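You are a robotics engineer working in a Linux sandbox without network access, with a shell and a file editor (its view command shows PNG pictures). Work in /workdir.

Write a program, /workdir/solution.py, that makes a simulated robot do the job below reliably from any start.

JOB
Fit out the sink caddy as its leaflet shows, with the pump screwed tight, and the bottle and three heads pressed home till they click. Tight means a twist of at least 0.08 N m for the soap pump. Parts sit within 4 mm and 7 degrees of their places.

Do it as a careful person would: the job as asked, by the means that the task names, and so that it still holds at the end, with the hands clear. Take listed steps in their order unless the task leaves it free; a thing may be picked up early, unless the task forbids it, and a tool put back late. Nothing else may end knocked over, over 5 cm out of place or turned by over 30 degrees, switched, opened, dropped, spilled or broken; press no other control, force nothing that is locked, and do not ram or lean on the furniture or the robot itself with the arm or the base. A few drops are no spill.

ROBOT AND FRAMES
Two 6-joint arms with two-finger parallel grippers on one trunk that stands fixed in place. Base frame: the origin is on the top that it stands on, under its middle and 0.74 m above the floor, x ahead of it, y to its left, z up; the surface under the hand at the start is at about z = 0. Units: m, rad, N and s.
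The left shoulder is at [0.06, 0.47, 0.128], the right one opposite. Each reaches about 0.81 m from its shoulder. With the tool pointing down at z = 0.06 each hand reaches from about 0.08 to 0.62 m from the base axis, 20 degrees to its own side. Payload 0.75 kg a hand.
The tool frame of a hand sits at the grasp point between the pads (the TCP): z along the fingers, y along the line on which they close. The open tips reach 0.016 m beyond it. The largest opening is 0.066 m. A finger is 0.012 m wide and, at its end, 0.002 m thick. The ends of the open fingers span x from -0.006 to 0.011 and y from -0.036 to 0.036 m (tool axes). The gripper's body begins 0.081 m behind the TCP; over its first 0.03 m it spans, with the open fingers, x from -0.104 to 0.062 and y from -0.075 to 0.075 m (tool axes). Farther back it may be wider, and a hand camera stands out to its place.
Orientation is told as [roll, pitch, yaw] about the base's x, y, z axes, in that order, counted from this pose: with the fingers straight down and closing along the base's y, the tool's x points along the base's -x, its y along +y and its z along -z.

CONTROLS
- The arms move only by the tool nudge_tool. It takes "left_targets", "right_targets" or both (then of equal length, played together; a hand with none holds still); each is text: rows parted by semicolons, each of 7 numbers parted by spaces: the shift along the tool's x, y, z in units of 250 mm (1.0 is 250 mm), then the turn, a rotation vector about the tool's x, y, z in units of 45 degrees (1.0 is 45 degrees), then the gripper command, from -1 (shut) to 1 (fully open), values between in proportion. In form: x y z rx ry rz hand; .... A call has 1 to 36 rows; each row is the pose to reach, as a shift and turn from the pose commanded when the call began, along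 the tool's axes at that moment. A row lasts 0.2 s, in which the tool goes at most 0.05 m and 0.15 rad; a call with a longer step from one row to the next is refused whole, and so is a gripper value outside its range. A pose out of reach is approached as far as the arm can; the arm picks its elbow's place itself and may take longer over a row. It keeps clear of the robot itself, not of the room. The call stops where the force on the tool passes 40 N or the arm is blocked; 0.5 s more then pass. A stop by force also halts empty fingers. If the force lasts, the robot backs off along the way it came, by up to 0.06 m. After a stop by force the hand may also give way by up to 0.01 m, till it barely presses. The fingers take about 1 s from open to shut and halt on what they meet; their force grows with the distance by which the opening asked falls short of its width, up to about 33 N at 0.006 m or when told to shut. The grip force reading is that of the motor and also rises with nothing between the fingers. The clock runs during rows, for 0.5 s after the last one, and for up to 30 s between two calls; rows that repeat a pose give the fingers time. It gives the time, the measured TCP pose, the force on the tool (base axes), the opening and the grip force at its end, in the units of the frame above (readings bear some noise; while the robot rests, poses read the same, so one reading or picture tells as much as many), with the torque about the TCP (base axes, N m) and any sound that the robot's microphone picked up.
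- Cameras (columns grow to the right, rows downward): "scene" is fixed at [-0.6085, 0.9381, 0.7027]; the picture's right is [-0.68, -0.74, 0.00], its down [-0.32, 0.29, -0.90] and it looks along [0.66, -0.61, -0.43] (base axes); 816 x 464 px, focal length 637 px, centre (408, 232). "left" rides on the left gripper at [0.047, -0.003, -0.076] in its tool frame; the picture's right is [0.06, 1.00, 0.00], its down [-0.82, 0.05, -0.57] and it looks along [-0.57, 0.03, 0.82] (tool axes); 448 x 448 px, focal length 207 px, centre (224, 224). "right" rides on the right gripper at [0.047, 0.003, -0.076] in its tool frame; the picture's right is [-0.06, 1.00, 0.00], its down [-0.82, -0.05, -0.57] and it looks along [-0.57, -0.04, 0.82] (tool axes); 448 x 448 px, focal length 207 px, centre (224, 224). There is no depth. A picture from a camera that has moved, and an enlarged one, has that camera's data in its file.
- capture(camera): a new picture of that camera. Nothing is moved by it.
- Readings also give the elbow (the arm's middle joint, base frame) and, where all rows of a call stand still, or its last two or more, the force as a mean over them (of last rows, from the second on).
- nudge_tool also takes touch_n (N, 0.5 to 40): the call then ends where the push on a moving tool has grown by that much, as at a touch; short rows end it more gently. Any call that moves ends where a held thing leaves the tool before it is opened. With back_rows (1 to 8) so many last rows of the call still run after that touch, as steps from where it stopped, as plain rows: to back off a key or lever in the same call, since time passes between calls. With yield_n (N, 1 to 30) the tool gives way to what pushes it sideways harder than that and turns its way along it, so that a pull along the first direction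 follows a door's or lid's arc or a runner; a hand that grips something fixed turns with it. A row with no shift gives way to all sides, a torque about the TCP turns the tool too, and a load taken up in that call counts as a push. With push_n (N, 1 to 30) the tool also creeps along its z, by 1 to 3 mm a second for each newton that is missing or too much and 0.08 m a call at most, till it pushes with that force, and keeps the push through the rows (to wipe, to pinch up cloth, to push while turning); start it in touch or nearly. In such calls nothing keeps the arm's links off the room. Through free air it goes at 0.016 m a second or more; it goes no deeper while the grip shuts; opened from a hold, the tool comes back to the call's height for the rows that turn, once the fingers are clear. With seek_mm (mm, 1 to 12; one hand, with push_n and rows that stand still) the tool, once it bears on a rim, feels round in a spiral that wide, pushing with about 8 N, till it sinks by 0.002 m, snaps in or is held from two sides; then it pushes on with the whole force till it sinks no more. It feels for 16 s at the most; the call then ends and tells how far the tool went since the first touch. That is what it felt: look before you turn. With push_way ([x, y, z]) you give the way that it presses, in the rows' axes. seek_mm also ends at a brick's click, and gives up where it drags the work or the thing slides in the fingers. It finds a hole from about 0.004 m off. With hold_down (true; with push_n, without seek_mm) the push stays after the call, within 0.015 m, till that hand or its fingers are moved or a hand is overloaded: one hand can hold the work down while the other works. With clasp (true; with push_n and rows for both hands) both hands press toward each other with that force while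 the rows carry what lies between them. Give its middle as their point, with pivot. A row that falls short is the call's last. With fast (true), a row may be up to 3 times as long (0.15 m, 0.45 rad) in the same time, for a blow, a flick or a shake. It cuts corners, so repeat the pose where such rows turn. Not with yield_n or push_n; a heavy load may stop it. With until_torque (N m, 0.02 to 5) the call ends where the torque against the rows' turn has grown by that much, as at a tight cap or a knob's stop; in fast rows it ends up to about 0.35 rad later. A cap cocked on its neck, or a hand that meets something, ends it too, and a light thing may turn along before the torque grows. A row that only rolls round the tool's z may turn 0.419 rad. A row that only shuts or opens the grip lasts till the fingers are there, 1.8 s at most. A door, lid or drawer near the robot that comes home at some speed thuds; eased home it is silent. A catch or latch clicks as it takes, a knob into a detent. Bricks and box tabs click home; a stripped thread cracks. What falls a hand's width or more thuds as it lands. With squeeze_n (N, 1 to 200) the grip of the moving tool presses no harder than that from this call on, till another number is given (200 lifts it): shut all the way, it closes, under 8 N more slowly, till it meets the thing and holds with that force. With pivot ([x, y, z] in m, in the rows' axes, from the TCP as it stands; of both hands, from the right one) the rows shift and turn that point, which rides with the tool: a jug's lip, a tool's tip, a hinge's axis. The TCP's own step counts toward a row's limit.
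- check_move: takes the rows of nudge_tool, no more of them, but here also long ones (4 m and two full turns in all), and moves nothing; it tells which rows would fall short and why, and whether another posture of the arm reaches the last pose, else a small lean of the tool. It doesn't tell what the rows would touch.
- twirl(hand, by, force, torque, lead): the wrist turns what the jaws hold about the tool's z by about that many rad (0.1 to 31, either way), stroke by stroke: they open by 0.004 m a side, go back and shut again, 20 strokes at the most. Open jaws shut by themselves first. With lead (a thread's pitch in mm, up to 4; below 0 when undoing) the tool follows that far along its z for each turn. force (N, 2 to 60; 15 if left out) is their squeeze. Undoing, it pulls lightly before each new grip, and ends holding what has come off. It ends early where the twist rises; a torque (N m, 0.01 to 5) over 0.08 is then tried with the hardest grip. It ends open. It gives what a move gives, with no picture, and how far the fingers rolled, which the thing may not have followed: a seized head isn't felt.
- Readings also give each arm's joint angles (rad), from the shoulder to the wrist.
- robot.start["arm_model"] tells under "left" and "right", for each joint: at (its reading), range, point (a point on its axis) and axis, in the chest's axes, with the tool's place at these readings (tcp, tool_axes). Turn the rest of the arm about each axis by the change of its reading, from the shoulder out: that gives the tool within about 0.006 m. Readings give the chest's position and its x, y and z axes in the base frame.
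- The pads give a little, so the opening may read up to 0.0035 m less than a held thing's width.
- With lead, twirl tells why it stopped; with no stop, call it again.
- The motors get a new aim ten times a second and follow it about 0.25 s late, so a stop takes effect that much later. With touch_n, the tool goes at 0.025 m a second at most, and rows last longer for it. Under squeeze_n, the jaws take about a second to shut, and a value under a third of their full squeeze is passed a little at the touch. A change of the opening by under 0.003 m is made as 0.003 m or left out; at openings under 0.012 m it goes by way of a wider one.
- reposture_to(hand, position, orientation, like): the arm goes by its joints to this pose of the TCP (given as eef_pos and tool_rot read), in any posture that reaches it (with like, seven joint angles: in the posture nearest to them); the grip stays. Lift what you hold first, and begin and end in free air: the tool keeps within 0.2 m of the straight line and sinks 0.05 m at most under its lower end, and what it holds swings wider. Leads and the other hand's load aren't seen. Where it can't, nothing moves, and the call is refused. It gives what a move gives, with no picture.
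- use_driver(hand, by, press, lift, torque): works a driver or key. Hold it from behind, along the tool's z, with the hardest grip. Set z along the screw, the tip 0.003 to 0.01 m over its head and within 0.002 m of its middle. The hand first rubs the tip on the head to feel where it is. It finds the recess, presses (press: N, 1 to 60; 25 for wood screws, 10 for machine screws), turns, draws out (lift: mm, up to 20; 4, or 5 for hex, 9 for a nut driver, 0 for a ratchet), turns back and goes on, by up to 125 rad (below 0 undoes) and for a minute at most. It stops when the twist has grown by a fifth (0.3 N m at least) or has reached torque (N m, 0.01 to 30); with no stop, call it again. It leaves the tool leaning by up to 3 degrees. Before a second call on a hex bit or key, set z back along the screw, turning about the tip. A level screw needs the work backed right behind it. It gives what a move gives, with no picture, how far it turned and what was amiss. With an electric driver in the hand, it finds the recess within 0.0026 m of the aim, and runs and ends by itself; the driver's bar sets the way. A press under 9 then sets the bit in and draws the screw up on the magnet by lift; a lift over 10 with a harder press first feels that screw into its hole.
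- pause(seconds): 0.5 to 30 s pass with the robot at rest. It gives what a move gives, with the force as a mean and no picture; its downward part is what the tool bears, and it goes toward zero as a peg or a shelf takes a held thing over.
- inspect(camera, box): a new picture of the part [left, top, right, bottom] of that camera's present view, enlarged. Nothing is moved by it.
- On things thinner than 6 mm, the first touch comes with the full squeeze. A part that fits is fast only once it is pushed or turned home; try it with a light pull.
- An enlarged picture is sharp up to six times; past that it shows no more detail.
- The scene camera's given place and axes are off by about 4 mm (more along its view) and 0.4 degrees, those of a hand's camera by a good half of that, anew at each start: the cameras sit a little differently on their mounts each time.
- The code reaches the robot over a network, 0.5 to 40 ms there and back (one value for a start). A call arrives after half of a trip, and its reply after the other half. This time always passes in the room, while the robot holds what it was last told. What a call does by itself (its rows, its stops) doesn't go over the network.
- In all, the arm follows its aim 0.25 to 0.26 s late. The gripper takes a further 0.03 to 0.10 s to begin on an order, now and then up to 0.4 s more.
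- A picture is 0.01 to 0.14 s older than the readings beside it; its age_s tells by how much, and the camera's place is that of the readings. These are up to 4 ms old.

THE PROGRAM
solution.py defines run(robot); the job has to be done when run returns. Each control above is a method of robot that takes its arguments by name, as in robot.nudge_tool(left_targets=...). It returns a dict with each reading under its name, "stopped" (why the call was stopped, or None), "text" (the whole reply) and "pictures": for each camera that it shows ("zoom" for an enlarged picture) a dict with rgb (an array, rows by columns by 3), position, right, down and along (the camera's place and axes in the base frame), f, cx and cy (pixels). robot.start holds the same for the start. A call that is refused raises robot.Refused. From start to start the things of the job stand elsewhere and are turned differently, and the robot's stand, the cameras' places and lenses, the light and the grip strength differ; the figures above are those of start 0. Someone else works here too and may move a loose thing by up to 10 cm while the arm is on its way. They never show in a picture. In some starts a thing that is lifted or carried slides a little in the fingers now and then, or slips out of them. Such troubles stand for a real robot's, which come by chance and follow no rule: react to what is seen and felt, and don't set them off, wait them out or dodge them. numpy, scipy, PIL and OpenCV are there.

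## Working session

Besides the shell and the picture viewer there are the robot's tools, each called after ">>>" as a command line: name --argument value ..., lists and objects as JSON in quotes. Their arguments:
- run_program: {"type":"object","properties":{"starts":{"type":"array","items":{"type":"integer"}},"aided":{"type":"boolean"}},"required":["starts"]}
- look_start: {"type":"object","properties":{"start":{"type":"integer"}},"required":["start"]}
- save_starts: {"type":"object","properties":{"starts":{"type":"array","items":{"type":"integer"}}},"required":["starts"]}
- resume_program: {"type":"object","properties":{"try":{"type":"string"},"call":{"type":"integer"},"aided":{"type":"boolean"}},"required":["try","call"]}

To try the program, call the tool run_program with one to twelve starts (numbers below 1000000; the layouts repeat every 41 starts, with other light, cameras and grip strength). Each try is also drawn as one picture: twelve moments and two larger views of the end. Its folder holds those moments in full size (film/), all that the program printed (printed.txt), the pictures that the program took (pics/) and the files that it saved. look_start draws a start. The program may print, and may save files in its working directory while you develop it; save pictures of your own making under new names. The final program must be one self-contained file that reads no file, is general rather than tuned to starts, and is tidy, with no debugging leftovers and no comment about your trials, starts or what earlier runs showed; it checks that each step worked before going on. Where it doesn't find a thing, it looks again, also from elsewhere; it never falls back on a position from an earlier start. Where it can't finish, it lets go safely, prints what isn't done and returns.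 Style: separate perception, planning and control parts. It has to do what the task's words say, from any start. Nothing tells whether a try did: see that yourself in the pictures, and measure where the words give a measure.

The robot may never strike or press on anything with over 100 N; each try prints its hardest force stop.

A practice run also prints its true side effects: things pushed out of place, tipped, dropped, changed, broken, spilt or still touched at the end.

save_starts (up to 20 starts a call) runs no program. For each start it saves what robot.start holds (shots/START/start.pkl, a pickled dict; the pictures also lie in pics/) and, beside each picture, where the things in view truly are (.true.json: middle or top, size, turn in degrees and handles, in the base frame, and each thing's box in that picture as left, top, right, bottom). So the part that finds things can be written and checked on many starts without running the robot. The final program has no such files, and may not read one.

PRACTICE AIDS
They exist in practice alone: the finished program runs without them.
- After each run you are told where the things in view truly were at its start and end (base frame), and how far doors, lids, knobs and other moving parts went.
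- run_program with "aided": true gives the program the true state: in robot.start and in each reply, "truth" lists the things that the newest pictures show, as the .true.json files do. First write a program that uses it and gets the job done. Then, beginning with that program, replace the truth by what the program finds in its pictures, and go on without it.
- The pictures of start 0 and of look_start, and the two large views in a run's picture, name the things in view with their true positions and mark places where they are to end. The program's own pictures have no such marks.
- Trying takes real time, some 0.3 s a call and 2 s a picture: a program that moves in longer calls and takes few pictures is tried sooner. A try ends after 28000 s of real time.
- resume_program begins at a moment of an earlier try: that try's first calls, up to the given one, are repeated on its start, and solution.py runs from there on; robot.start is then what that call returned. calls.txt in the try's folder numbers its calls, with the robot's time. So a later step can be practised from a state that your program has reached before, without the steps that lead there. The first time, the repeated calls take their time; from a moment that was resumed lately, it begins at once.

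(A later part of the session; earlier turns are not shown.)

View /workdir/runs/095_start515/film.png

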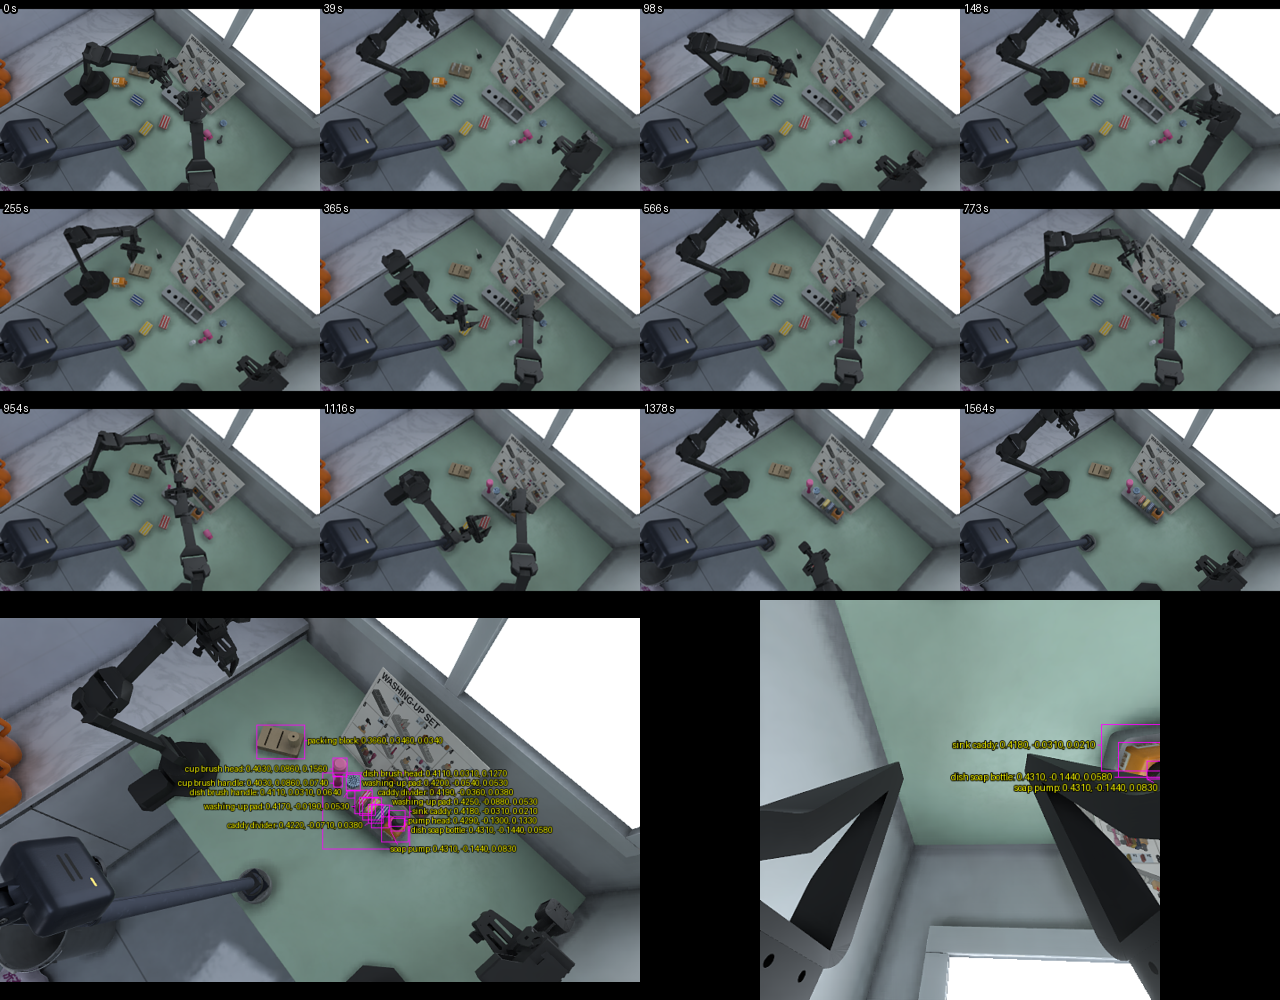

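>>> run_program --starts '[615,616,617,618,619,620,621,622,623,624,625,626]' --aided false

```text
start 615: the program ran to its end; ended at 782 s after 510 calls; force stops 0; side effects: none; picture: runs/096_start615/film.png
truly, at the start (base frame, m): sink caddy middle [0.373, 0.043, 0.021], turned -85.0 degrees; caddy divider middle [0.391, 0.422, 0.032], turned -98.0 degrees; caddy divider middle [0.385, 0.378, 0.032], turned -98.0 degrees; washing-up pad middle [0.208, 0.243, 0.013], turned -88.0 degrees; washing-up pad middle [0.08, 0.143, 0.013], turned -88.0 degrees; washing-up pad middle [0.239, 0.026, 0.013], turned 166.0 degrees; dish brush handle middle [0.36, -0.154, 0.054], turned -66.0 degrees; cup brush handle middle [0.287, -0.175, 0.064], turned -64.0 degrees; dish soap bottle middle [0.212, 0.497, 0.027], turned 81.0 degrees; soap pump middle [0.276, 0.289, 0.017], turned -80.0 degrees; pump head middle [0.106, 0.269, 0.011], turned 79.0 degrees; dish brush head middle [0.368, -0.226, 0.022], turned -173.0 degrees; cup brush head middle [0.237, -0.346, 0.02], turned -19.0 degrees; caddy leaflet middle [0.559, 0.087, 0.133], turned -88.0 degrees; packing block middle [0.385, 0.378, 0.034], turned -98.0 degrees
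truly, at the end (base frame, m): sink caddy middle [0.373, 0.043, 0.021], turned -85.0 degrees; caddy divider middle [0.372, 0.048, 0.038], turned -85.0 degrees; caddy divider middle [0.37, 0.082, 0.038], turned -85.0 degrees; washing-up pad middle [0.208, 0.243, 0.013], turned -88.0 degrees; washing-up pad middle [0.08, 0.143, 0.013], turned -88.0 degrees; washing-up pad middle [0.239, 0.026, 0.013], turned 166.0 degrees; dish brush handle middle [0.36, -0.154, 0.054], turned -66.0 degrees; cup brush handle middle [0.287, -0.175, 0.064], turned -64.0 degrees; dish soap bottle middle [0.215, 0.433, 0.027], turned 82.0 degrees; soap pump middle [0.276, 0.289, 0.017], turned -80.0 degrees; pump head middle [0.106, 0.269, 0.011], turned 79.0 degrees; dish brush head middle [0.368, -0.226, 0.022], turned -173.0 degrees; cup brush head middle [0.237, -0.346, 0.02], turned -19.0 degrees; packing block middle [0.385, 0.378, 0.034], turned -98.0 degrees
Trying again: stopped in row 8 (left hand): the held thing left the tool; the commanded pose is now the measured one.
Trying again: no way was found to bring the first divider to its place.
Trying again: the bottle is not where it was expected.
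Trying again: the arm cannot go all the way to the part.
Trying again: the arm cannot go all the way to the part.
Trying again: the arm cannot go all the way to the part.
Trying again: the arm cannot go all the way to the part.
Trying again: the arm cannot go all the way to the part.
Trying again: the arm cannot go all the way to the part.
Trying again: the arm cannot go all the way to the part.
Trying again: the arm cannot go all the way to the part.
Trying again: the arm cannot go all the way to the part.
Giving up: the bottle could not be fitted.
Not done: bottle, pump, pump head, dish handle, cup handle, dish head, cup head, blue pad, yellow pad, red pad.

start 616: the program ran to its end; ended at 1582 s after 1095 calls; force stops 0; side effects: none; picture: runs/096_start616/film.png
truly, at the start (base frame, m): sink caddy middle [0.327, -0.105, 0.021], turned -89.0 degrees; caddy divider middle [0.471, 0.219, 0.032], turned -95.0 degrees; caddy divider middle [0.468, 0.174, 0.032], turned -95.0 degrees; washing-up pad middle [0.428, 0.373, 0.013], turned -164.0 degrees; washing-up pad middle [0.446, -0.073, 0.013], turned 173.0 degrees; washing-up pad middle [0.192, -0.111, 0.013], turned 19.0 degrees; dish brush handle middle [0.402, -0.373, 0.054], turned -76.0 degrees; cup brush handle middle [0.325, -0.367, 0.064], turned -99.0 degrees; dish soap bottle middle [0.186, 0.15, 0.027], turned -161.0 degrees; soap pump middle [0.159, 0.03, 0.017], turned -18.0 degrees; pump head middle [0.27, -0.304, 0.011], turned -127.0 degrees; dish brush head middle [0.556, -0.462, 0.022], turned 88.0 degrees; cup brush head middle [0.391, -0.429, 0.02], turned -6.0 degrees; packing block middle [0.468, 0.174, 0.034], turned -95.0 degrees; caddy leaflet middle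 [0.619, -0.136, 0.133], turned -89.0 degrees
truly, at the end (base frame, m): sink caddy middle [0.327, -0.104, 0.021], turned -89.0 degrees; caddy divider middle [0.326, -0.099, 0.038], turned -89.0 degrees; caddy divider middle [0.326, -0.065, 0.038], turned -89.0 degrees; washing-up pad middle [0.325, -0.049, 0.053], turned 91.0 degrees; washing-up pad middle [0.327, -0.083, 0.053], turned -89.0 degrees; washing-up pad middle [0.326, -0.117, 0.053], turned 92.0 degrees; dish brush handle middle [0.328, -0.167, 0.064], turned -78.0 degrees; cup brush handle middle [0.329, -0.222, 0.074], turned -54.0 degrees; dish soap bottle middle [0.325, 0.009, 0.058], turned 89.0 degrees; soap pump middle [0.325, 0.009, 0.083], turned 53.0 degrees; pump head middle [0.325, -0.005, 0.133], turned -89.0 degrees; dish brush head middle [0.328, -0.167, 0.127], turned -144.0 degrees; cup brush head middle [0.329, -0.222, 0.155], turned -60.0 degrees
Trying again: the fingers met something on their way in.
Trying again: the blue pad does not sit right yet.
All parts are fitted.

start 617: the program ran to its end; ended at 1561 s after 1058 calls; force stops 0; side effects: none; picture: runs/096_start617/film.png
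truly, at the start (base frame, m): sink caddy middle [0.341, 0.05, 0.021], turned 118.0 degrees; caddy divider middle [0.417, 0.352, 0.032], turned -88.0 degrees; caddy divider middle [0.419, 0.307, 0.032], turned -88.0 degrees; washing-up pad middle [0.096, 0.23, 0.013], turned 34.0 degrees; washing-up pad middle [0.338, 0.573, 0.013], turned 149.0 degrees; washing-up pad middle [0.298, 0.357, 0.013], turned -134.0 degrees; dish brush handle middle [0.412, -0.149, 0.054], turned -96.0 degrees; cup brush handle middle [0.393, -0.197, 0.064], turned -97.0 degrees; dish soap bottle middle [0.145, 0.034, 0.027], turned -58.0 degrees; soap pump middle [0.354, 0.308, 0.017], turned 99.0 degrees; pump head middle [0.098, -0.205, 0.011], turned 159.0 degrees; dish brush head middle [0.297, -0.19, 0.022], turned 76.0 degrees; cup brush head middle [0.463, -0.212, 0.02], turned -165.0 degrees; packing block middle [0.419, 0.307, 0.034], turned -88.0 degrees; caddy leaflet middle [0.61, 0.125, 0.133], turned -88.0 degrees
truly, at the end (base frame, m): sink caddy middle [0.34, 0.05, 0.021], turned 118.0 degrees; caddy divider middle [0.341, 0.046, 0.038], turned 118.0 degrees; caddy divider middle [0.357, 0.015, 0.038], turned 117.0 degrees; washing-up pad middle [0.365, -0.001, 0.053], turned 119.0 degrees; washing-up pad middle [0.35, 0.03, 0.053], turned -63.0 degrees; washing-up pad middle [0.333, 0.061, 0.053], turned -62.0 degrees; dish brush handle middle [0.311, 0.105, 0.064], turned 24.0 degrees; cup brush handle middle [0.285, 0.154, 0.074], turned -20.0 degrees; dish soap bottle middle [0.392, -0.051, 0.058], turned -152.0 degrees; soap pump middle [0.392, -0.051, 0.083], turned 138.0 degrees; pump head middle [0.386, -0.039, 0.133], turned 118.0 degrees; dish brush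 head middle [0.311, 0.105, 0.127], turned -174.0 degrees; cup brush head middle [0.285, 0.154, 0.155], turned -138.0 degrees; packing block middle [0.419, 0.307, 0.034], turned -88.0 degrees
All parts are fitted.

start 618: the program ran to its end; ended at 1588 s after 1061 calls; force stops 0; side effects: none; picture: runs/096_start618/film.png
truly, at the start (base frame, m): sink caddy middle [0.316, 0.123, 0.021], turned -90.0 degrees; caddy divider middle [0.394, 0.44, 0.032], turned -78.0 degrees; caddy divider middle [0.404, 0.396, 0.032], turned -78.0 degrees; washing-up pad middle [0.047, 0.169, 0.013], turned 96.0 degrees; washing-up pad middle [0.2, 0.071, 0.013], turned 173.0 degrees; washing-up pad middle [0.181, 0.221, 0.013], turned -58.0 degrees; dish brush handle middle [0.402, -0.159, 0.054], turned -105.0 degrees; cup brush handle middle [0.455, -0.245, 0.064], turned -92.0 degrees; dish soap bottle middle [0.293, 0.39, 0.027], turned 103.0 degrees; soap pump middle [0.42, 0.08, 0.017], turned -179.0 degrees; pump head middle [0.219, -0.134, 0.011], turned 115.0 degrees; dish brush head middle [0.397, -0.287, 0.022], turned 108.0 degrees; cup brush head middle [0.157, -0.009, 0.02], turned -164.0 degrees; packing block middle [0.404, 0.396, 0.034], turned -78.0 degrees; caddy leaflet middle [0.6, 0.201, 0.133], turned -87.0 degrees
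truly, at the end (base frame, m): sink caddy middle [0.316, 0.123, 0.021], turned -90.0 degrees; caddy divider middle [0.316, 0.128, 0.038], turned -90.0 degrees; caddy divider middle [0.316, 0.163, 0.038], turned -90.0 degrees; washing-up pad middle [0.316, 0.179, 0.053], turned 90.0 degrees; washing-up pad middle [0.316, 0.146, 0.053], turned 91.0 degrees; washing-up pad middle [0.315, 0.111, 0.053], turned 90.0 degrees; dish brush handle middle [0.317, 0.061, 0.064], turned -102.0 degrees; cup brush handle middle [0.315, 0.004, 0.074], turned 96.0 degrees; dish soap bottle middle [0.316, 0.236, 0.058], turned -90.0 degrees; soap pump middle [0.316, 0.236, 0.083], turned -67.0 degrees; pump head middle [0.316, 0.222, 0.134], turned -90.0 degrees; dish brush head middle [0.317, 0.061, 0.127], turned 126.0 degrees; cup brush head middle [0.315, 0.004, 0.155], turned 59.0 degrees; packing block middle [0.403, 0.396, 0.034], turned -78.0 degrees
Trying again: the pump is not where it was expected.
All parts are fitted.

start 619: the program ran to its end; ended at 1719 s after 1156 calls; force stops 0; side effects: none; picture: runs/096_start619/film.png
truly, at the start (base frame, m): sink caddy middle [0.244, 0.1, 0.021], turned 90.0 degrees; caddy divider middle [0.462, 0.402, 0.032], turned -87.0 degrees; caddy divider middle [0.465, 0.357, 0.032], turned -87.0 degrees; washing-up pad middle [0.25, 0.399, 0.013], turned 66.0 degrees; washing-up pad middle [0.005, 0.113, 0.013], turned 107.0 degrees; washing-up pad middle [0.127, 0.303, 0.013], turned 36.0 degrees; dish brush handle middle [0.387, -0.2, 0.054], turned -80.0 degrees; cup brush handle middle [0.411, -0.268, 0.064], turned -55.0 degrees; dish soap bottle middle [0.117, 0.059, 0.027], turned 136.0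 degrees; soap pump middle [0.378, 0.17, 0.017], turned 42.0 degrees; pump head middle [0.135, -0.168, 0.011], turned 147.0 degrees; dish brush head middle [0.003, -0.228, 0.022], turned 25.0 degrees; cup brush head middle [0.273, -0.09, 0.02], turned -5.0 degrees; packing block middle [0.465, 0.357, 0.034], turned -87.0 degrees; caddy leaflet middle [0.569, 0.025, 0.133], turned -89.0 degrees
truly, at the end (base frame, m): sink caddy middle [0.243, 0.1, 0.021], turned 90.0 degrees; caddy divider middle [0.244, 0.096, 0.038], turned -91.0 degrees; caddy divider middle [0.243, 0.06, 0.038], turned 90.0 degrees; washing-up pad middle [0.243, 0.043, 0.053], turned -94.0 degrees; washing-up pad middle [0.245, 0.078, 0.053], turned -88.0 degrees; washing-up pad middle [0.242, 0.113, 0.053], turned -91.0 degrees; dish brush handle middle [0.243, 0.163, 0.064], turned -19.0 degrees; cup brush handle middle [0.245, 0.218, 0.074], turned 101.0 degrees; dish soap bottle middle [0.243, -0.013, 0.058], turned 179.0 degrees; soap pump middle [0.243, -0.013, 0.083], turned 137.0 degrees; pump head middle [0.243, 0.0, 0.133], turned 90.0 degrees; dish brush head middle [0.243, 0.163, 0.127], turned -134.0 degrees; cup brush head middle [0.245, 0.219, 0.156], turned -119.0 degrees; packing block middle [0.464, 0.356, 0.034], turned -87.0 degrees
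Trying again: the dish head is not where it was expected.
All parts are fitted.

start 620: the program ran to its end; ended at 2002 s after 1378 calls; force stops 0; side effects: none; picture: runs/096_start620/film.png
truly, at the start (base frame, m): sink caddy middle [0.383, -0.07, 0.021], turned -107.0 degrees; caddy divider middle [0.513, 0.296, 0.032], turned -108.0 degrees; caddy divider middle [0.499, 0.253, 0.032], turned -108.0 degrees; washing-up pad middle [0.152, 0.304, 0.013], turned -154.0 degrees; washing-up pad middle [0.375, 0.348, 0.013], turned 61.0 degrees; washing-up pad middle [0.203, -0.105, 0.013], turned -113.0 degrees; dish brush handle middle [0.297, -0.332, 0.054], turned -91.0 degrees; cup brush handle middle [0.34, -0.352, 0.064], turned -89.0 degrees; dish soap bottle middle [0.109, 0.093, 0.027], turned -122.0 degrees; soap pump middle [0.448, 0.174, 0.017], turned -13.0 degrees; pump head middle [0.13, -0.234, 0.011], turned -101.0 degrees; dish brush head middle [0.347, -0.493, 0.022], turned -145.0 degrees; cup brush head middle [0.233, -0.318, 0.02], turned -89.0 degrees; packing block middle [0.499, 0.253, 0.034], turned -108.0 degrees; caddy leaflet middle [0.617, -0.126, 0.133], turned -88.0 degrees
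truly, at the end (base frame, m): sink caddy middle [0.381, -0.069, 0.021], turned -106.0 degrees; caddy divider middle [0.382, -0.064, 0.038], turned -106.0 degrees; caddy divider middle [0.391, -0.031, 0.038], turned -106.0 degrees; washing-up pad middle [0.397, -0.014, 0.053], turned 74.0 degrees; washing-up pad middle [0.387, -0.049, 0.053], turned 74.0 degrees; washing-up pad middle [0.378, -0.082, 0.053], turned 75.0 degrees; dish brush handle middle [0.364, -0.129, 0.064], turned 66.0 degrees; cup brush handle middle [0.349, -0.181, 0.074], turned 87.0 degrees; dish soap bottle middle [0.412, 0.04, 0.058], turned 164.0 degrees; soap pump middle [0.412, 0.04, 0.083], turned 129.0 degrees; pump head middle [0.409, 0.027, 0.134], turned -106.0 degrees; dish brush head middle [0.364, -0.129, 0.127], turned -81.0 degrees; cup brush head middle [0.348, -0.182, 0.155], turned 91.0 degrees; packing block middle [0.501, 0.256, 0.034], turned -109.0 degrees
Trying again: the dish head is not where it was expected.
Trying again: stopped in row 8 (right hand): the held thing left the tool; the commanded pose is now the measured one.
All parts are fitted.

start 621: the program ran to its end; ended at 1591 s after 1108 calls; force stops 0; side effects: none; picture: runs/096_start621/film.png
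truly, at the start (base frame, m): sink caddy middle [0.326, 0.086, 0.021], turned -89.0 degrees; caddy divider middle [0.473, 0.474, 0.032], turned -124.0 degrees; caddy divider middle [0.448, 0.437, 0.032], turned -124.0 degrees; washing-up pad middle [0.28, 0.482, 0.013], turned -84.0 degrees; washing-up pad middle [0.063, 0.263, 0.013], turned 145.0 degrees; washing-up pad middle [0.456, 0.239, 0.013], turned -60.0 degrees; dish brush handle middle [0.463, -0.03, 0.054], turned -106.0 degrees; cup brush handle middle [0.294, -0.277, 0.064], turned -68.0 degrees; dish soap bottle middle [0.075, 0.117, 0.027], turned -118.0 degrees; soap pump middle [0.289, 0.386, 0.017], turned -180.0 degrees; pump head middle [0.185, -0.006, 0.011], turned 59.0 degrees; dish brush head middle [0.567, -0.212, 0.022], turned -179.0 degrees; cup brush head middle [0.134, -0.134, 0.02], turned -15.0 degrees; packing block middle [0.448, 0.437, 0.034], turned -124.0 degrees
truly, at the end (base frame, m): sink caddy middle [0.326, 0.086, 0.021], turned -89.0 degrees; caddy divider middle [0.326, 0.091, 0.038], turned -89.0 degrees; caddy divider middle [0.326, 0.126, 0.038], turned -89.0 degrees; washing-up pad middle [0.326, 0.143, 0.053], turned 91.0 degrees; washing-up pad middle [0.326, 0.108, 0.053], turned 91.0 degrees; washing-up pad middle [0.326, 0.073, 0.053], turned 91.0 degrees; dish brush handle middle [0.328, 0.025, 0.064], turned -95.0 degrees; cup brush handle middle [0.329, -0.031, 0.074], turned -90.0 degrees; dish soap bottle middle [0.324, 0.2, 0.058], turned -90.0 degrees; soap pump middle [0.324, 0.2, 0.083], turned -123.0 degrees; pump head middle [0.324, 0.186, 0.133], turned -90.0 degrees; dish brush head middle [0.328, 0.025, 0.127], turned -134.0 degrees; cup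 brush head middle [0.329, -0.031, 0.155], turned -89.0 degrees; packing block middle [0.448, 0.437, 0.034], turned -124.0 degrees
Trying again: the pump head is not where it was expected.
All parts are fitted.

start 622: the program ran to its end; ended at 1679 s after 1144 calls; force stops 0; side effects: none; picture: runs/096_start622/film.png
truly, at the start (base frame, m): sink caddy middle [0.352, -0.1, 0.021], turned -89.0 degrees; caddy divider middle [0.312, 0.218, 0.032], turned -89.0 degrees; caddy divider middle [0.313, 0.173, 0.032], turned -89.0 degrees; washing-up pad middle [0.044, 0.221, 0.013], turned -163.0 degrees; washing-up pad middle [0.466, -0.069, 0.013], turned -170.0 degrees; washing-up pad middle [0.184, 0.307, 0.013], turned 113.0 degrees; dish brush handle middle [0.269, -0.321, 0.054], turned -103.0 degrees; cup brush handle middle [0.34, -0.333, 0.064], turned -123.0 degrees; dish soap bottle middle [0.187, 0.123, 0.027], turned -51.0 degrees; soap pump middle [0.134, -0.07, 0.017], turned -75.0 degrees; pump head middle [0.225, -0.063, 0.011], turned -43.0 degrees; dish brush head middle [0.237, -0.185, 0.022], turned 161.0 degrees; cup brush head middle [0.434, -0.373, 0.02], turned 139.0 degrees; packing block middle [0.313, 0.173, 0.034], turned -89.0 degrees
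truly, at the end (base frame, m): sink caddy middle [0.351, -0.1, 0.021], turned -88.0 degrees; caddy divider middle [0.35, -0.096, 0.038], turned 92.0 degrees; caddy divider middle [0.349, -0.061, 0.038], turned -88.0 degrees; washing-up pad middle [0.348, -0.042, 0.053], turned -87.0 degrees; washing-up pad middle [0.349, -0.08, 0.053], turned 92.0 degrees; washing-up pad middle [0.351, -0.114, 0.053], turned -90.0 degrees; dish brush handle middle [0.352, -0.163, 0.064], turned 174.0 degrees; cup brush handle middle [0.355, -0.218, 0.074], turned 151.0 degrees; dish soap bottle middle [0.348, 0.013, 0.058], turned -179.0 degrees; soap pump middle [0.348, 0.013, 0.083], turned -66.0 degrees; pump head middle [0.348, -0.001, 0.133], turned -90.0 degrees; dish brush head middle [0.352, -0.163, 0.127], turned 124.0 degrees; cup brush head middle [0.355, -0.218, 0.155], turned -164.0 degrees; packing block middle [0.312, 0.172, 0.034], turned -89.0 degrees
Trying again: the pump is not where it was expected.
All parts are fitted.

start 623: the program ran to its end; ended at 1609 s after 1082 calls; force stops 0; side effects: none; picture: runs/096_start623/film.png
truly, at the start (base frame, m): sink caddy middle [0.408, 0.01, 0.021], turned 89.0 degrees; caddy divider middle [0.525, 0.35, 0.032], turned -102.0 degrees; caddy divider middle [0.515, 0.306, 0.032], turned -102.0 degrees; washing-up pad middle [0.363, 0.265, 0.013], turned -28.0 degrees; washing-up pad middle [0.103, 0.13, 0.013], turned 128.0 degrees; washing-up pad middle [0.218, -0.096, 0.013], turned -113.0 degrees; dish brush handle middle [0.395, -0.285, 0.054], turned -75.0 degrees; cup brush handle middle [0.483, -0.266, 0.064], turned -120.0 degrees; dish soap bottle middle [0.187, 0.327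, 0.027], turned -62.0 degrees; soap pump middle [0.375, 0.402, 0.017], turned -151.0 degrees; pump head middle [0.257, 0.109, 0.011], turned -87.0 degrees; dish brush head middle [0.312, 0.023, 0.022], turned -103.0 degrees; cup brush head middle [0.229, -0.199, 0.02], turned 171.0 degrees; caddy leaflet middle [0.609, -0.007, 0.133], turned -89.0 degrees; packing block middle [0.515, 0.306, 0.034], turned -102.0 degrees
truly, at the end (base frame, m): sink caddy middle [0.407, 0.01, 0.021], turned 89.0 degrees; caddy divider middle [0.407, 0.005, 0.038], turned -91.0 degrees; caddy divider middle [0.405, -0.03, 0.038], turned -91.0 degrees; washing-up pad middle [0.404, -0.048, 0.053], turned -92.0 degrees; washing-up pad middle [0.406, -0.012, 0.053], turned 89.0 degrees; washing-up pad middle [0.406, 0.023, 0.053], turned -89.0 degrees; dish brush handle middle [0.408, 0.071, 0.064], turned -21.0 degrees; cup brush handle middle [0.409, 0.128, 0.074], turned -104.0 degrees; dish soap bottle middle [0.405, -0.103, 0.058], turned 90.0 degrees; soap pump middle [0.405, -0.103, 0.083], turned 117.0 degrees; pump head middle [0.405, -0.09, 0.133], turned 90.0 degrees; dish brush head middle [0.408, 0.071, 0.127], turned -94.0 degrees; cup brush head middle [0.409, 0.128, 0.155], turned -105.0 degrees; packing block middle [0.515, 0.306, 0.034], turned -102.0 degrees
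Trying again: the blue pad does not sit right yet.
All parts are fitted.

start 624: the program ran to its end; ended at 1613 s after 1083 calls; force stops 0; side effects: none; picture: runs/096_start624/film.png
truly, at the start (base frame, m): sink caddy middle [0.301, 0.01, 0.021], turned -91.0 degrees; caddy divider middle [0.404, 0.336, 0.032], turned -93.0 degrees; caddy divider middle [0.402, 0.291, 0.032], turned -93.0 degrees; washing-up pad middle [0.228, 0.384, 0.013], turned -62.0 degrees; washing-up pad middle [0.078, 0.197, 0.013], turned -23.0 degrees; washing-up pad middle [0.405, -0.014, 0.013], turned 85.0 degrees; dish brush handle middle [0.341, -0.257, 0.054], turned -100.0 degrees; cup brush handle middle [0.262, -0.284, 0.064], turned -53.0 degrees; dish soap bottle middle [0.143, 0.074, 0.027], turned -9.0 degrees; soap pump middle [0.406, 0.137, 0.017], turned -102.0 degrees; pump head middle [0.38, -0.179, 0.011], turned -18.0 degrees; dish brush head middle [0.409, -0.314, 0.022], turned -25.0 degrees; cup brush head middle [0.157, -0.082, 0.02], turned -23.0 degrees; packing block middle [0.402, 0.291, 0.034], turned -93.0 degrees; caddy leaflet middle [0.552, -0.099, 0.133], turned -91.0 degrees
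truly, at the end (base frame, m): sink caddy middle [0.302, 0.013, 0.021], turned -92.0 degrees; caddy divider middle [0.303, 0.018, 0.038], turned -92.0 degrees; caddy divider middle [0.303, 0.053, 0.038], turned -92.0 degrees; washing-up pad middle [0.304, 0.07, 0.053], turned -92.0 degrees; washing-up pad middle [0.302, 0.035, 0.053], turned 88.0 degrees; washing-up pad middle [0.301, -0.001, 0.053], turned -94.0 degrees; dish brush handle middle [0.3, -0.049, 0.064], turned -148.0 degrees; cup brush handle middle [0.298, -0.104, 0.074], turned 70.0 degrees; dish soap bottle middle [0.306, 0.126, 0.058], turned 178.0 degrees; soap pump middle [0.306, 0.126, 0.083], turned 46.0 degrees; pump head middle [0.305, 0.113, 0.133], turned -92.0 degrees; dish brush head middle [0.3, -0.049, 0.127], turned 138.0 degrees; cup brush head middle [0.297, -0.104, 0.155], turned -46.0 degrees; packing block middle [0.402, 0.291, 0.034], turned -93.0 degrees
Trying again: the bottle is not where it was expected.
All parts are fitted.

start 625: the program ran to its end; ended at 1554 s after 1040 calls; force stops 0; side effects: none; picture: runs/096_start625/film.png
truly, at the start (base frame, m): sink caddy middle [0.353, -0.015, 0.021], turned 86.0 degrees; caddy divider middle [0.326, 0.283, 0.032], turned -91.0 degrees; caddy divider middle [0.325, 0.238, 0.032], turned -91.0 degrees; washing-up pad middle [0.493, 0.361, 0.013], turned 76.0 degrees; washing-up pad middle [0.102, 0.255, 0.013], turned -23.0 degrees; washing-up pad middle [0.231, 0.393, 0.013], turned 122.0 degrees; dish brush handle middle [0.39, -0.207, 0.054], turned -86.0 degrees; cup brush handle middle [0.412, -0.388, 0.064], turned -55.0 degrees; dish soap bottle middle [0.176, -0.068, 0.027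], turned 50.0 degrees; soap pump middle [0.222, 0.13, 0.017], turned 109.0 degrees; pump head middle [0.233, -0.238, 0.011], turned -151.0 degrees; dish brush head middle [0.129, -0.176, 0.022], turned 129.0 degrees; cup brush head middle [0.191, -0.33, 0.02], turned 55.0 degrees; packing block middle [0.325, 0.238, 0.034], turned -91.0 degrees; caddy leaflet middle [0.549, -0.094, 0.133], turned -92.0 degrees
truly, at the end (base frame, m): sink caddy middle [0.353, -0.016, 0.021], turned 86.0 degrees; caddy divider middle [0.353, -0.021, 0.038], turned -94.0 degrees; caddy divider middle [0.349, -0.056, 0.038], turned -94.0 degrees; washing-up pad middle [0.35, -0.072, 0.053], turned 85.0 degrees; washing-up pad middle [0.352, -0.038, 0.053], turned 85.0 degrees; washing-up pad middle [0.354, -0.001, 0.053], turned 86.0 degrees; dish brush handle middle [0.358, 0.047, 0.064], turned -84.0 degrees; cup brush handle middle [0.361, 0.102, 0.074], turned -76.0 degrees; dish soap bottle middle [0.345, -0.129, 0.058], turned 85.0 degrees; soap pump middle [0.345, -0.129, 0.083], turned -80.0 degrees; pump head middle [0.346, -0.115, 0.133], turned 86.0 degrees; dish brush head middle [0.358, 0.047, 0.127], turned 100.0 degrees; cup brush head middle [0.361, 0.102, 0.155], turned -149.0 degrees; packing block middle [0.325, 0.241, 0.034], turned -91.0 degrees
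All parts are fitted.

start 626: the program ran to its end; ended at 1714 s after 1116 calls; force stops 0; side effects: none; picture: runs/096_start626/film.png
truly, at the start (base frame, m): sink caddy middle [0.334, -0.068, 0.021], turned -84.0 degrees; caddy divider middle [0.437, 0.258, 0.032], turned -92.0 degrees; caddy divider middle [0.436, 0.213, 0.032], turned -92.0 degrees; washing-up pad middle [0.231, 0.179, 0.013], turned -174.0 degrees; washing-up pad middle [0.448, 0.073, 0.013], turned -23.0 degrees; washing-up pad middle [0.189, -0.113, 0.013], turned 178.0 degrees; dish brush handle middle [0.361, -0.342, 0.054], turned -85.0 degrees; cup brush handle middle [0.41, -0.358, 0.064], turned -74.0 degrees; dish soap bottle middle [0.131, 0.011, 0.027], turned -25.0 degrees; soap pump middle [0.441, 0.355, 0.017], turned 145.0 degrees; pump head middle [0.17, -0.327, 0.011], turned -179.0 degrees; dish brush head middle [0.187, -0.216, 0.022], turned 138.0 degrees; cup brush head middle [0.286, -0.28, 0.02], turned -87.0 degrees; packing block middle [0.436, 0.213, 0.034], turned -92.0 degrees; caddy leaflet middle [0.616, -0.072, 0.133], turned -93.0 degrees
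truly, at the end (base frame, m): sink caddy middle [0.332, -0.068, 0.021], turned -83.0 degrees; caddy divider middle [0.331, -0.064, 0.038], turned -83.0 degrees; caddy divider middle [0.328, -0.028, 0.038], turned -83.0 degrees; washing-up pad middle [0.325, -0.012, 0.053], turned 96.0 degrees; washing-up pad middle [0.331, -0.047, 0.053], turned 96.0 degrees; washing-up pad middle [0.335, -0.083, 0.053], turned 97.0 degrees; dish brush handle middle [0.34, -0.13, 0.064], turned -142.0 degrees; cup brush handle middle [0.347, -0.186, 0.074], turned -119.0 degrees; dish soap bottle middle [0.319, 0.044, 0.058], turned -84.0 degrees; soap pump middle [0.319, 0.044, 0.083], turned -147.0 degrees; pump head middle [0.32, 0.031, 0.133], turned -84.0 degrees; dish brush head middle [0.34, -0.13, 0.127], turned -25.0 degrees; cup brush head middle [0.347, -0.186, 0.155], turned -54.0 degrees; packing block middle [0.436, 0.214, 0.034], turned -92.0 degrees
Trying again: the pump does not sit right yet.
All parts are fitted.
```

View /workdir/runs/096_start615/film.png

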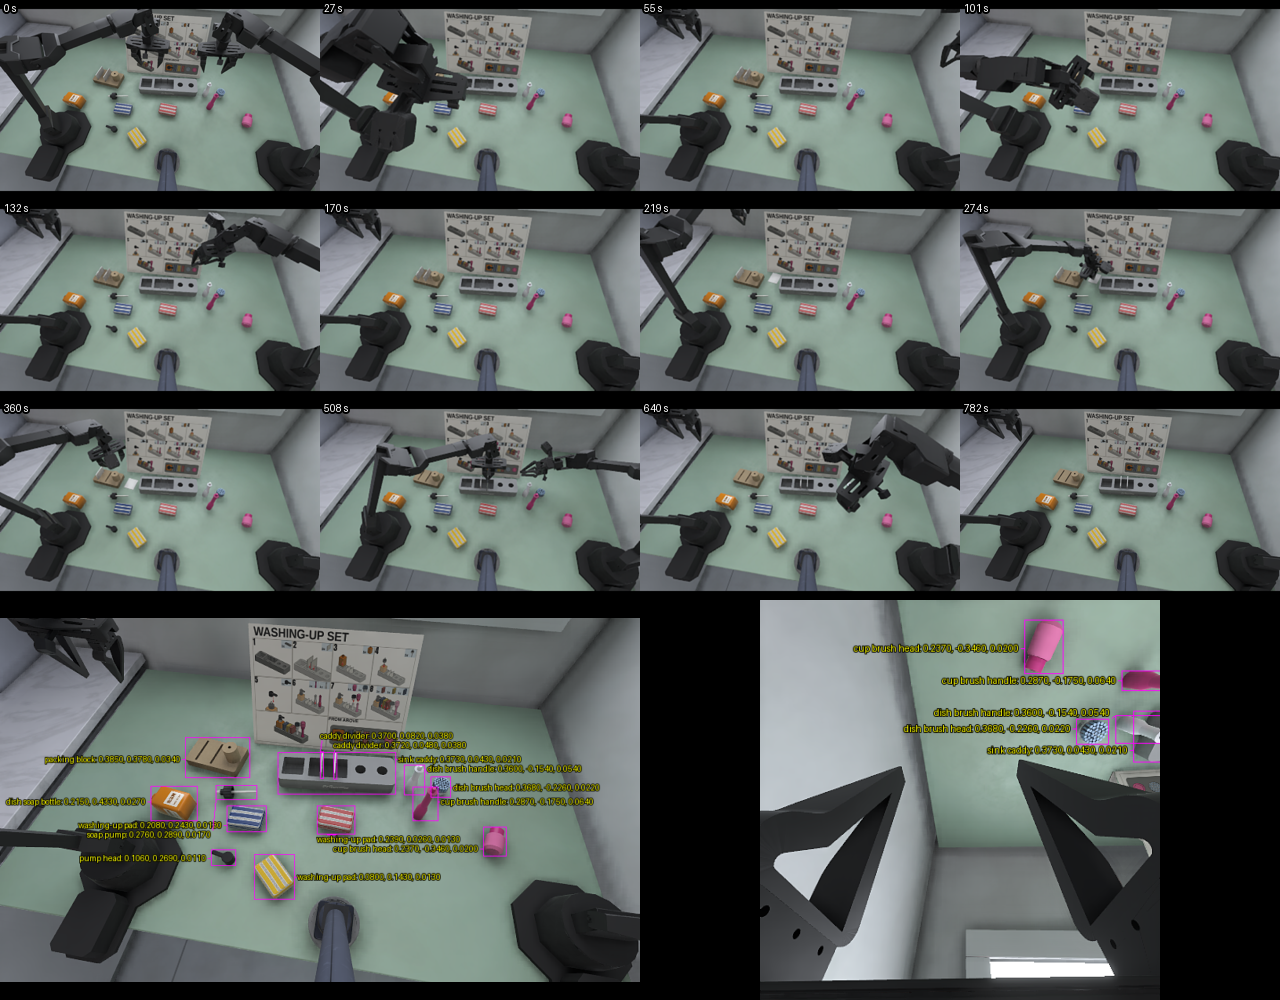

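```bash
cd /workdir && ls dev dev/src && wc -l dev/src/* && cat dev/build.py && grep -n "cannot go all the way" -r dev/src
```

```text
dev:
__pycache__
base0.py
build.py
chain.py
cp.py
devtools.py
drops.py
e1.py
e10.py
e2.py
e3.py
e4.py
e5.py
e6.py
e7.py
e8.py
e9.py
e_lean.py
e_look.py
e_rim.py
e_tidy.py
ev.py
geo0.py
hunt.py
ins.py
layouts.py
leaf.py
lg.sh
lint.py
m.png
meas.py
mont.py
mv.py
off.py
plan.py
plan0.png
plan1.png
planall.sh
rescue.py
resume.txt
see.py
sol.py
sol_old.py
src
src_ctx10
src_ctx11
src_ctx12
src_ctx13
src_ctx14
src_ctx15
src_ctx16
src_ctx16b
src_ctx7
src_ctx9
st0.pkl
st4.pkl
st9.pkl
sub.py
t1.py
t10.py
t11.py
t12.py
t13.py
t14.py
t15.py
t16.py
t17.py
t2.py
t20.py
t21.py
t22.py
t23.py
t24.py
t25.py
t3.py
t30.py
t31.py
t32.py
t33.py
t34.py
t35.py
t36.py
t37.py
t38.py
t39.py
t4.py
t40.py
t41.py
t42.py
t43.py
t5.py
t50.py
t51.py
t52.py
t53.py
t6.py
t60.py
t61.py
t62.py
t63.py
t64.py
t65.py
t66.py
t67.py
t68.py
t69.py
t7.py
t70.py
t71.py
t8.py
t80.py
t81.py
t82.py
t83.py
t84.py
t90.py
t91.py
t92.py
t93.py
t94.py
t95.py
t96.py
t97.py
t98.py
x1.py
x10.py
x11.py
x12.py
x13.py
x14.py
x15.py
x2.py
x3.py
x4.py
x5.py
x6.py
x7.py
x8.py
x9.py

dev/src:
00_head.py
10_shapes.py
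15_parts.py
20_kinematics.py
30_vision.py
35_calibration.py
40_detection.py
42_hunt.py
45_world.py
50_space.py
55_regrasp.py
70_control.py
80_explore.py
85_skills.py
90_job.py
   320 dev/src/00_head.py
    50 dev/src/10_shapes.py
   202 dev/src/15_parts.py
   162 dev/src/20_kinematics.py
   203 dev/src/30_vision.py
   113 dev/src/35_calibration.py
   215 dev/src/40_detection.py
    94 dev/src/42_hunt.py
   256 dev/src/45_world.py
   212 dev/src/50_space.py
   310 dev/src/55_regrasp.py
   233 dev/src/70_control.py
   168 dev/src/80_explore.py
   517 dev/src/85_skills.py
   214 dev/src/90_job.py
  3269 total
import glob,sys,re
def source(final=False,extra=(),upto='99'):
    out=[]
    for f in [f for f in sorted(glob.glob('/workdir/dev/src/*.py')) if f.split('/')[-1][:2]<=upto]+list(extra):
        for l in open(f):
            if final and l.rstrip().endswith('#DEV'): continue
            out.append(l)
    return ''.join(out)
if __name__=='__main__':
    a=sys.argv[1:]
    if a==['final']: s=source(True)
    else: s=source(False,['/workdir/dev/devtools.py']+a)
    open('/workdir/solution.py','w').write(s); open('/workdir/dev/sol.py','w').write(source(False,['/workdir/dev/devtools.py']))
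    compile(s,'solution.py','exec'); print(len(s.splitlines()),'lines')
dev/src/70_control.py:135:            raise OutOfReach("the arm cannot go all the way to the part")
```

```bash
cd /workdir && cat dev/src/70_control.py
```

```text
# ======================================================================================
# Control: the two arms, their grippers and the cameras
# ======================================================================================

DEADBAND = np.array([0.8, 0.8, 1, 2, 2, 4]) * 1e-3
STIFFNESS = np.array([50, 285, 265, 25, 55, 15])
RESISTANCE = 10.0


@dataclass
class Load:
    """A part in a hand: the hold by which it was taken, its pose in the tool frame, the opening at
    which it was taken, the sideways correction of the aim while it is pushed and whether it has
    been heard to click in this grip."""
    part: Thing
    hold: Hold
    pose: np.ndarray
    gap: float
    trim: np.ndarray = 0.0
    clicked: bool = False

    @cached_property
    def shape(self):
        """The part's shape in the grip, where foam is as narrow as the fingers stand."""
        shape, across = self.part.shape, np.abs(self.hold.tool[:3, 1])
        return shape.scaled(1 - across * (1 - self.gap / self.hold.width)) if self.part.kind.soft else shape

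    def update(self, pose):
        """Notes how the part sits in the fingers; if it has swung far, it is now in another hold."""
        self.pose = pose
        if length(vector_of((pose @ self.hold.tool)[:3, :3])) > 10 * DEG:
            LOG("   swung", vector_of((pose @ self.hold.tool)[:3, :3]) / DEG)  #DEV
            self.hold = Hold(inverse(pose), self.hold.width)


class Hand:
    """One arm with its gripper: its last readings and what it was last told (aim, as joint
    angles). adrift means that the robot has changed that command by itself."""

    def __init__(self, side, start):
        self.side, self.arm = side, Kinematics(side, start)
        self.opening = 1.0
        self.load = None
        self.aim = None
        self.adrift = False
        self.read(start)

    def read(self, reply):
        self.q = self.arm.joints(reply, self.side)
        self.gap = reply[self.side + "_finger_gap"]
        self.torque = np.array(reply[self.side + "_wrist_torque"])
        self.force = np.array(reply.get(self.side + "_mean force", reply[self.side + "_wrist_force"]))

    @property
    def tool(self):
        return self.arm.tool(self.q)

    def holds(self):
        """Whether the fingers still stand about as they did when they took their load."""
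        return self.load is not None and self.gap > 0.6 * self.load.gap


class Rig:
    """The robot's controls in terms of joint paths, true poses and views. clicks counts the
    latches that were heard to take, and pops those that were heard to let go."""

    def __init__(self, robot):
        self.robot = robot
        self.hands = {side: Hand(side, robot.start) for side in SIDES}
        self.pictures = {name: (p["f"], np.array([p["cx"], p["cy"]]), np.array(p["rgb"].shape[1::-1]))
                         for name, p in robot.start["pictures"].items()}
        self.table_colours = {side: table_colour(robot.start["pictures"][side]["rgb"]) for side in SIDES}
        self.clicks = self.pops = 0

    @property
    def latched(self):
        return self.clicks - self.pops

    def other(self, hand):
        return self.hands[SIDES[1 - SIDES.index(hand.side)]]

    def call(self, control, **arguments):
        try:
            reply = getattr(self.robot, control)(**arguments)
        except self.robot.Refused as refusal:
            raise Trouble(f"{control} was refused: {refusal}") from None
        if "left_eef_pos" in reply:
            for hand in self.hands.values():
                hand.read(reply)
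        heard = str(reply.get("heard"))
        self.clicks += heard.count("snap") + heard.count("click")
        self.pops += heard.count("pop")
        return reply

    def doubt_aims(self):
        """After a stop the robot may have changed the command of either arm."""
        for hand in self.hands.values():
            hand.adrift = True

    def set_aim(self, hand, q):
        """Makes the arm's command known exactly by stating it anew."""
        T = hand.arm.told_tool(q)
        R = (T @ DOWNWARD)[:3, :3]
        angles = [np.arctan2(R[2, 1], R[2, 2]), -np.arcsin(R[2, 0]), heading_of(R)]
        self.call("reposture_to", hand=hand.side, position=T[:3, 3].tolist(),
                  orientation=[float(a) for a in angles], like=np.insert(q, 2, 0).tolist())
        hand.aim, hand.adrift = q, False

    def rows(self, hand, aims):
        """The rows for as many of the aims (joint angles) as one call can take."""
        steps = inverse(hand.arm.told_tool(hand.aim)) @ hand.arm.told_tool(aims[:36])
        turns = np.array([vector_of(T[:3, :3]) for T in steps])
        count = 1 + np.argmax(np.r_[length(turns[:-1]) > 2.4, True])
        return [" ".join(f"{value:.6f}" for value in (*(T[:3, 3] / 0.25), *(turn / (45 * DEG)), hand.opening))
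                for T, turn in zip(steps[:count], turns)]

    def send(self, hand, aims, **options):
        """Plays one row for each of the aims; returns the last reply."""
        while len(aims):
            rows = self.rows(hand, aims)
            reply = self.call("nudge_tool", **{hand.side + "_targets": "; ".join(rows)}, **options)
            if reply["stopped"] or any("out of reach" in key for key in reply):
                hand.aim, hand.adrift = hand.q, True
                raise Trouble(reply["stopped"] or "the arm fell short of a pose")
            hand.aim, aims = aims[len(rows) - 1], aims[len(rows):]
        MOVE(hand, reply)  #DEV
        return reply

    def check_reach(self, hand, T):
        q = hand.arm.reach(T[None], hand.q, 1.2)[0]
        rows = self.rows(hand, np.linspace(hand.aim, q - hand.arm.droop(q)[0], 8)[1:])
        if "fall short" in self.call("check_move", **{hand.side + "_targets": "; ".join(rows)})["text"]:
            raise OutOfReach("the arm cannot go all the way to the part")

    def grip(self, hand, gap, squeeze=200):
        hand.opening = 2 * gap / OPEN - 1
        self.send(hand, hand.aim[None], squeeze_n=squeeze)

    def pinch(self, hand, soft):
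        """Shuts the fingers: hard, or lightly and with time for foam to give."""
        for _ in range(6 if soft else 1):
            gap = hand.gap
            self.grip(hand, 0, 8 if soft else 200)
            if abs(gap - hand.gap) < 0.5 * MM:
                break

    def slide(self, hand, *poses, speed=0.08, **options):
        """Takes the tool straight to each of the poses in turn."""
        way = []
        for start, end in zip((hand.tool, *poses), poses):
            twist = twist_between(start, end)
            shares = np.linspace(0, 1, int(length(twist[:3]) / (4 * MM) + length(twist[3:]) / 0.03) + 2)
            way += [nudged(start, share * twist) for share in shares]
        self.follow(hand, hand.arm.reach(np.array(way), hand.q), speed, **options)

    def ease(self, hand, T, rounds=1, tolerance=0.6 * MM):
        """Corrects the command by the joints' misses, allowing for their friction, till the
        tool is at T or something resists. Returns the tool's miss."""
        q = hand.arm.reach(T[None], hand.q)[0]
        sag, lag = hand.arm.droop(q)
        for _ in range(rounds):
            away, miss = hand.tool[:3, 3] - T[:3, 3], q - hand.q
            distance = length(away)
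            if distance < tolerance and np.abs(miss).max() < 0.012 or hand.force @ unit(away) > RESISTANCE:
                break
            leaning = np.clip((hand.aim - hand.q + sag) / lag, -1, 1)
            change = (np.abs(miss) > DEADBAND) * (miss + 0.8 * lag * (np.sign(miss) - leaning))
            count = int(distance / (6 * MM) + np.abs(miss).max() / 0.05) + 3
            self.send(hand, np.linspace(hand.aim, hand.aim + change, count)[1:])
        return hand.tool[:3, 3] - T[:3, 3]

    def bear(self, hand, T, point, forces, roll=0.0):
        """Aims the tool at T and, one row each, bears on the point with the forces (N), while
        the wrist rolls on by so much."""
        q = hand.arm.reach(T[None], hand.q)[0]
        sag, lag = hand.arm.droop(q)
        J = hand.arm.jacobian(q, point)
        sinking = np.clip(np.linalg.solve(J, [0, 0, -1, 0, 0, 0]), -1, 1)
        aims = q - sag + 0.6 * lag * sinking + forces @ J[:3] / STIFFNESS
        aims[:, 5] += np.linspace(0, roll, len(aims))
        ramp = np.linspace(hand.aim, aims[0], int(np.abs(aims[0] - hand.aim).max() / 0.03) + 1, endpoint=False)[1:]
        self.send(hand, np.vstack([ramp, aims]))

    def follow(self, hand, path, speed=0.22, rest=1, **options):
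        """Goes along a dense path of joint angles, easing in and out."""
        sag, lag = hand.arm.droop(path)
        ahead = np.zeros_like(path)
        for k in range(1, len(path)):
            ahead[k] = np.clip(ahead[k - 1] + (path[k] - path[k - 1]) / 0.01, -1, 1)
        aims = densely([hand.aim, *(path - sag + 0.8 * lag * ahead)[1:]], 0.05)
        tools = hand.arm.told_tool(aims)
        turns = length(np.diff(tools[:, :3, :3], axis=0).reshape(-1, 9)) / np.sqrt(2)
        rows = np.r_[0, np.cumsum(np.maximum.reduce([
            length(np.diff(tools[:, :3, 3], axis=0)) / (0.2 * speed), turns / min(0.135, 1.2 * speed),
            np.abs(np.diff(aims, axis=0)).max(1) / 0.2]) + 1e-9)]
        count = int(rows[-1]) + 3
        pace = np.minimum(np.minimum(np.arange(count), np.arange(count)[::-1]) * 0.4 + 0.3, 1.0)
        while pace.sum() < rows[-1]:
            pace = np.insert(pace, count // 2, 1.0)
        at = np.r_[np.cumsum(pace) / pace.sum(), np.ones(rest)] * rows[-1]
        return self.send(hand, np.stack([np.interp(at, rows, column) for column in aims.T], -1), **options)

    def station(self, camera):
        station = Station(camera, {s: h.q for s, h in self.hands.items()}, {s: h.gap for s, h in self.hands.items()})
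        self.locate(station)
        return station

    def locate(self, station):
        """Works out from the present calibration where the station's camera and the robot were."""
        arms = {side: hand.arm for side, hand in self.hands.items()}
        side = station.camera
        if side == "scene": return setattr(station, "pose", camera_pose(self.robot.start["pictures"]["scene"]))  #DEV
        station.pose = arms[side].tool(station.joints[side]) @ arms[side].mount
        station.table = self.table_colours[side]
        station.robot = Solids.joined([POLE.solids] + [
            arm_solids(arms[side], station.joints[side], station.gaps[side]) for side in SIDES])

    def picture(self, station, box=None):
        if box is None:
            return View(station, self.call("capture", camera=station.camera)["pictures"][station.camera])
        return View(station, self.call("inspect", camera=station.camera, box=[int(b) for b in box])["pictures"]["zoom"])

    def close_up(self, station, points):
        """An enlarged picture that holds the points, as far as the camera sees them."""
        focal, centre, size = self.pictures[station.camera]
        local = apply(inverse(station.pose), points)
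        pixels = np.clip(centre + focal * local[:, :2] / np.maximum(local[:, 2:], 0.01), 0, size)
        low, high = pixels.min(0), pixels.max(0)
        span = size * np.clip(np.max((high - low + 10) / size), 1 / 6, 1)
        corner = np.clip((low + high - span) / 2, 0, size - span)
        return self.picture(station, np.r_[corner, corner + span])
```

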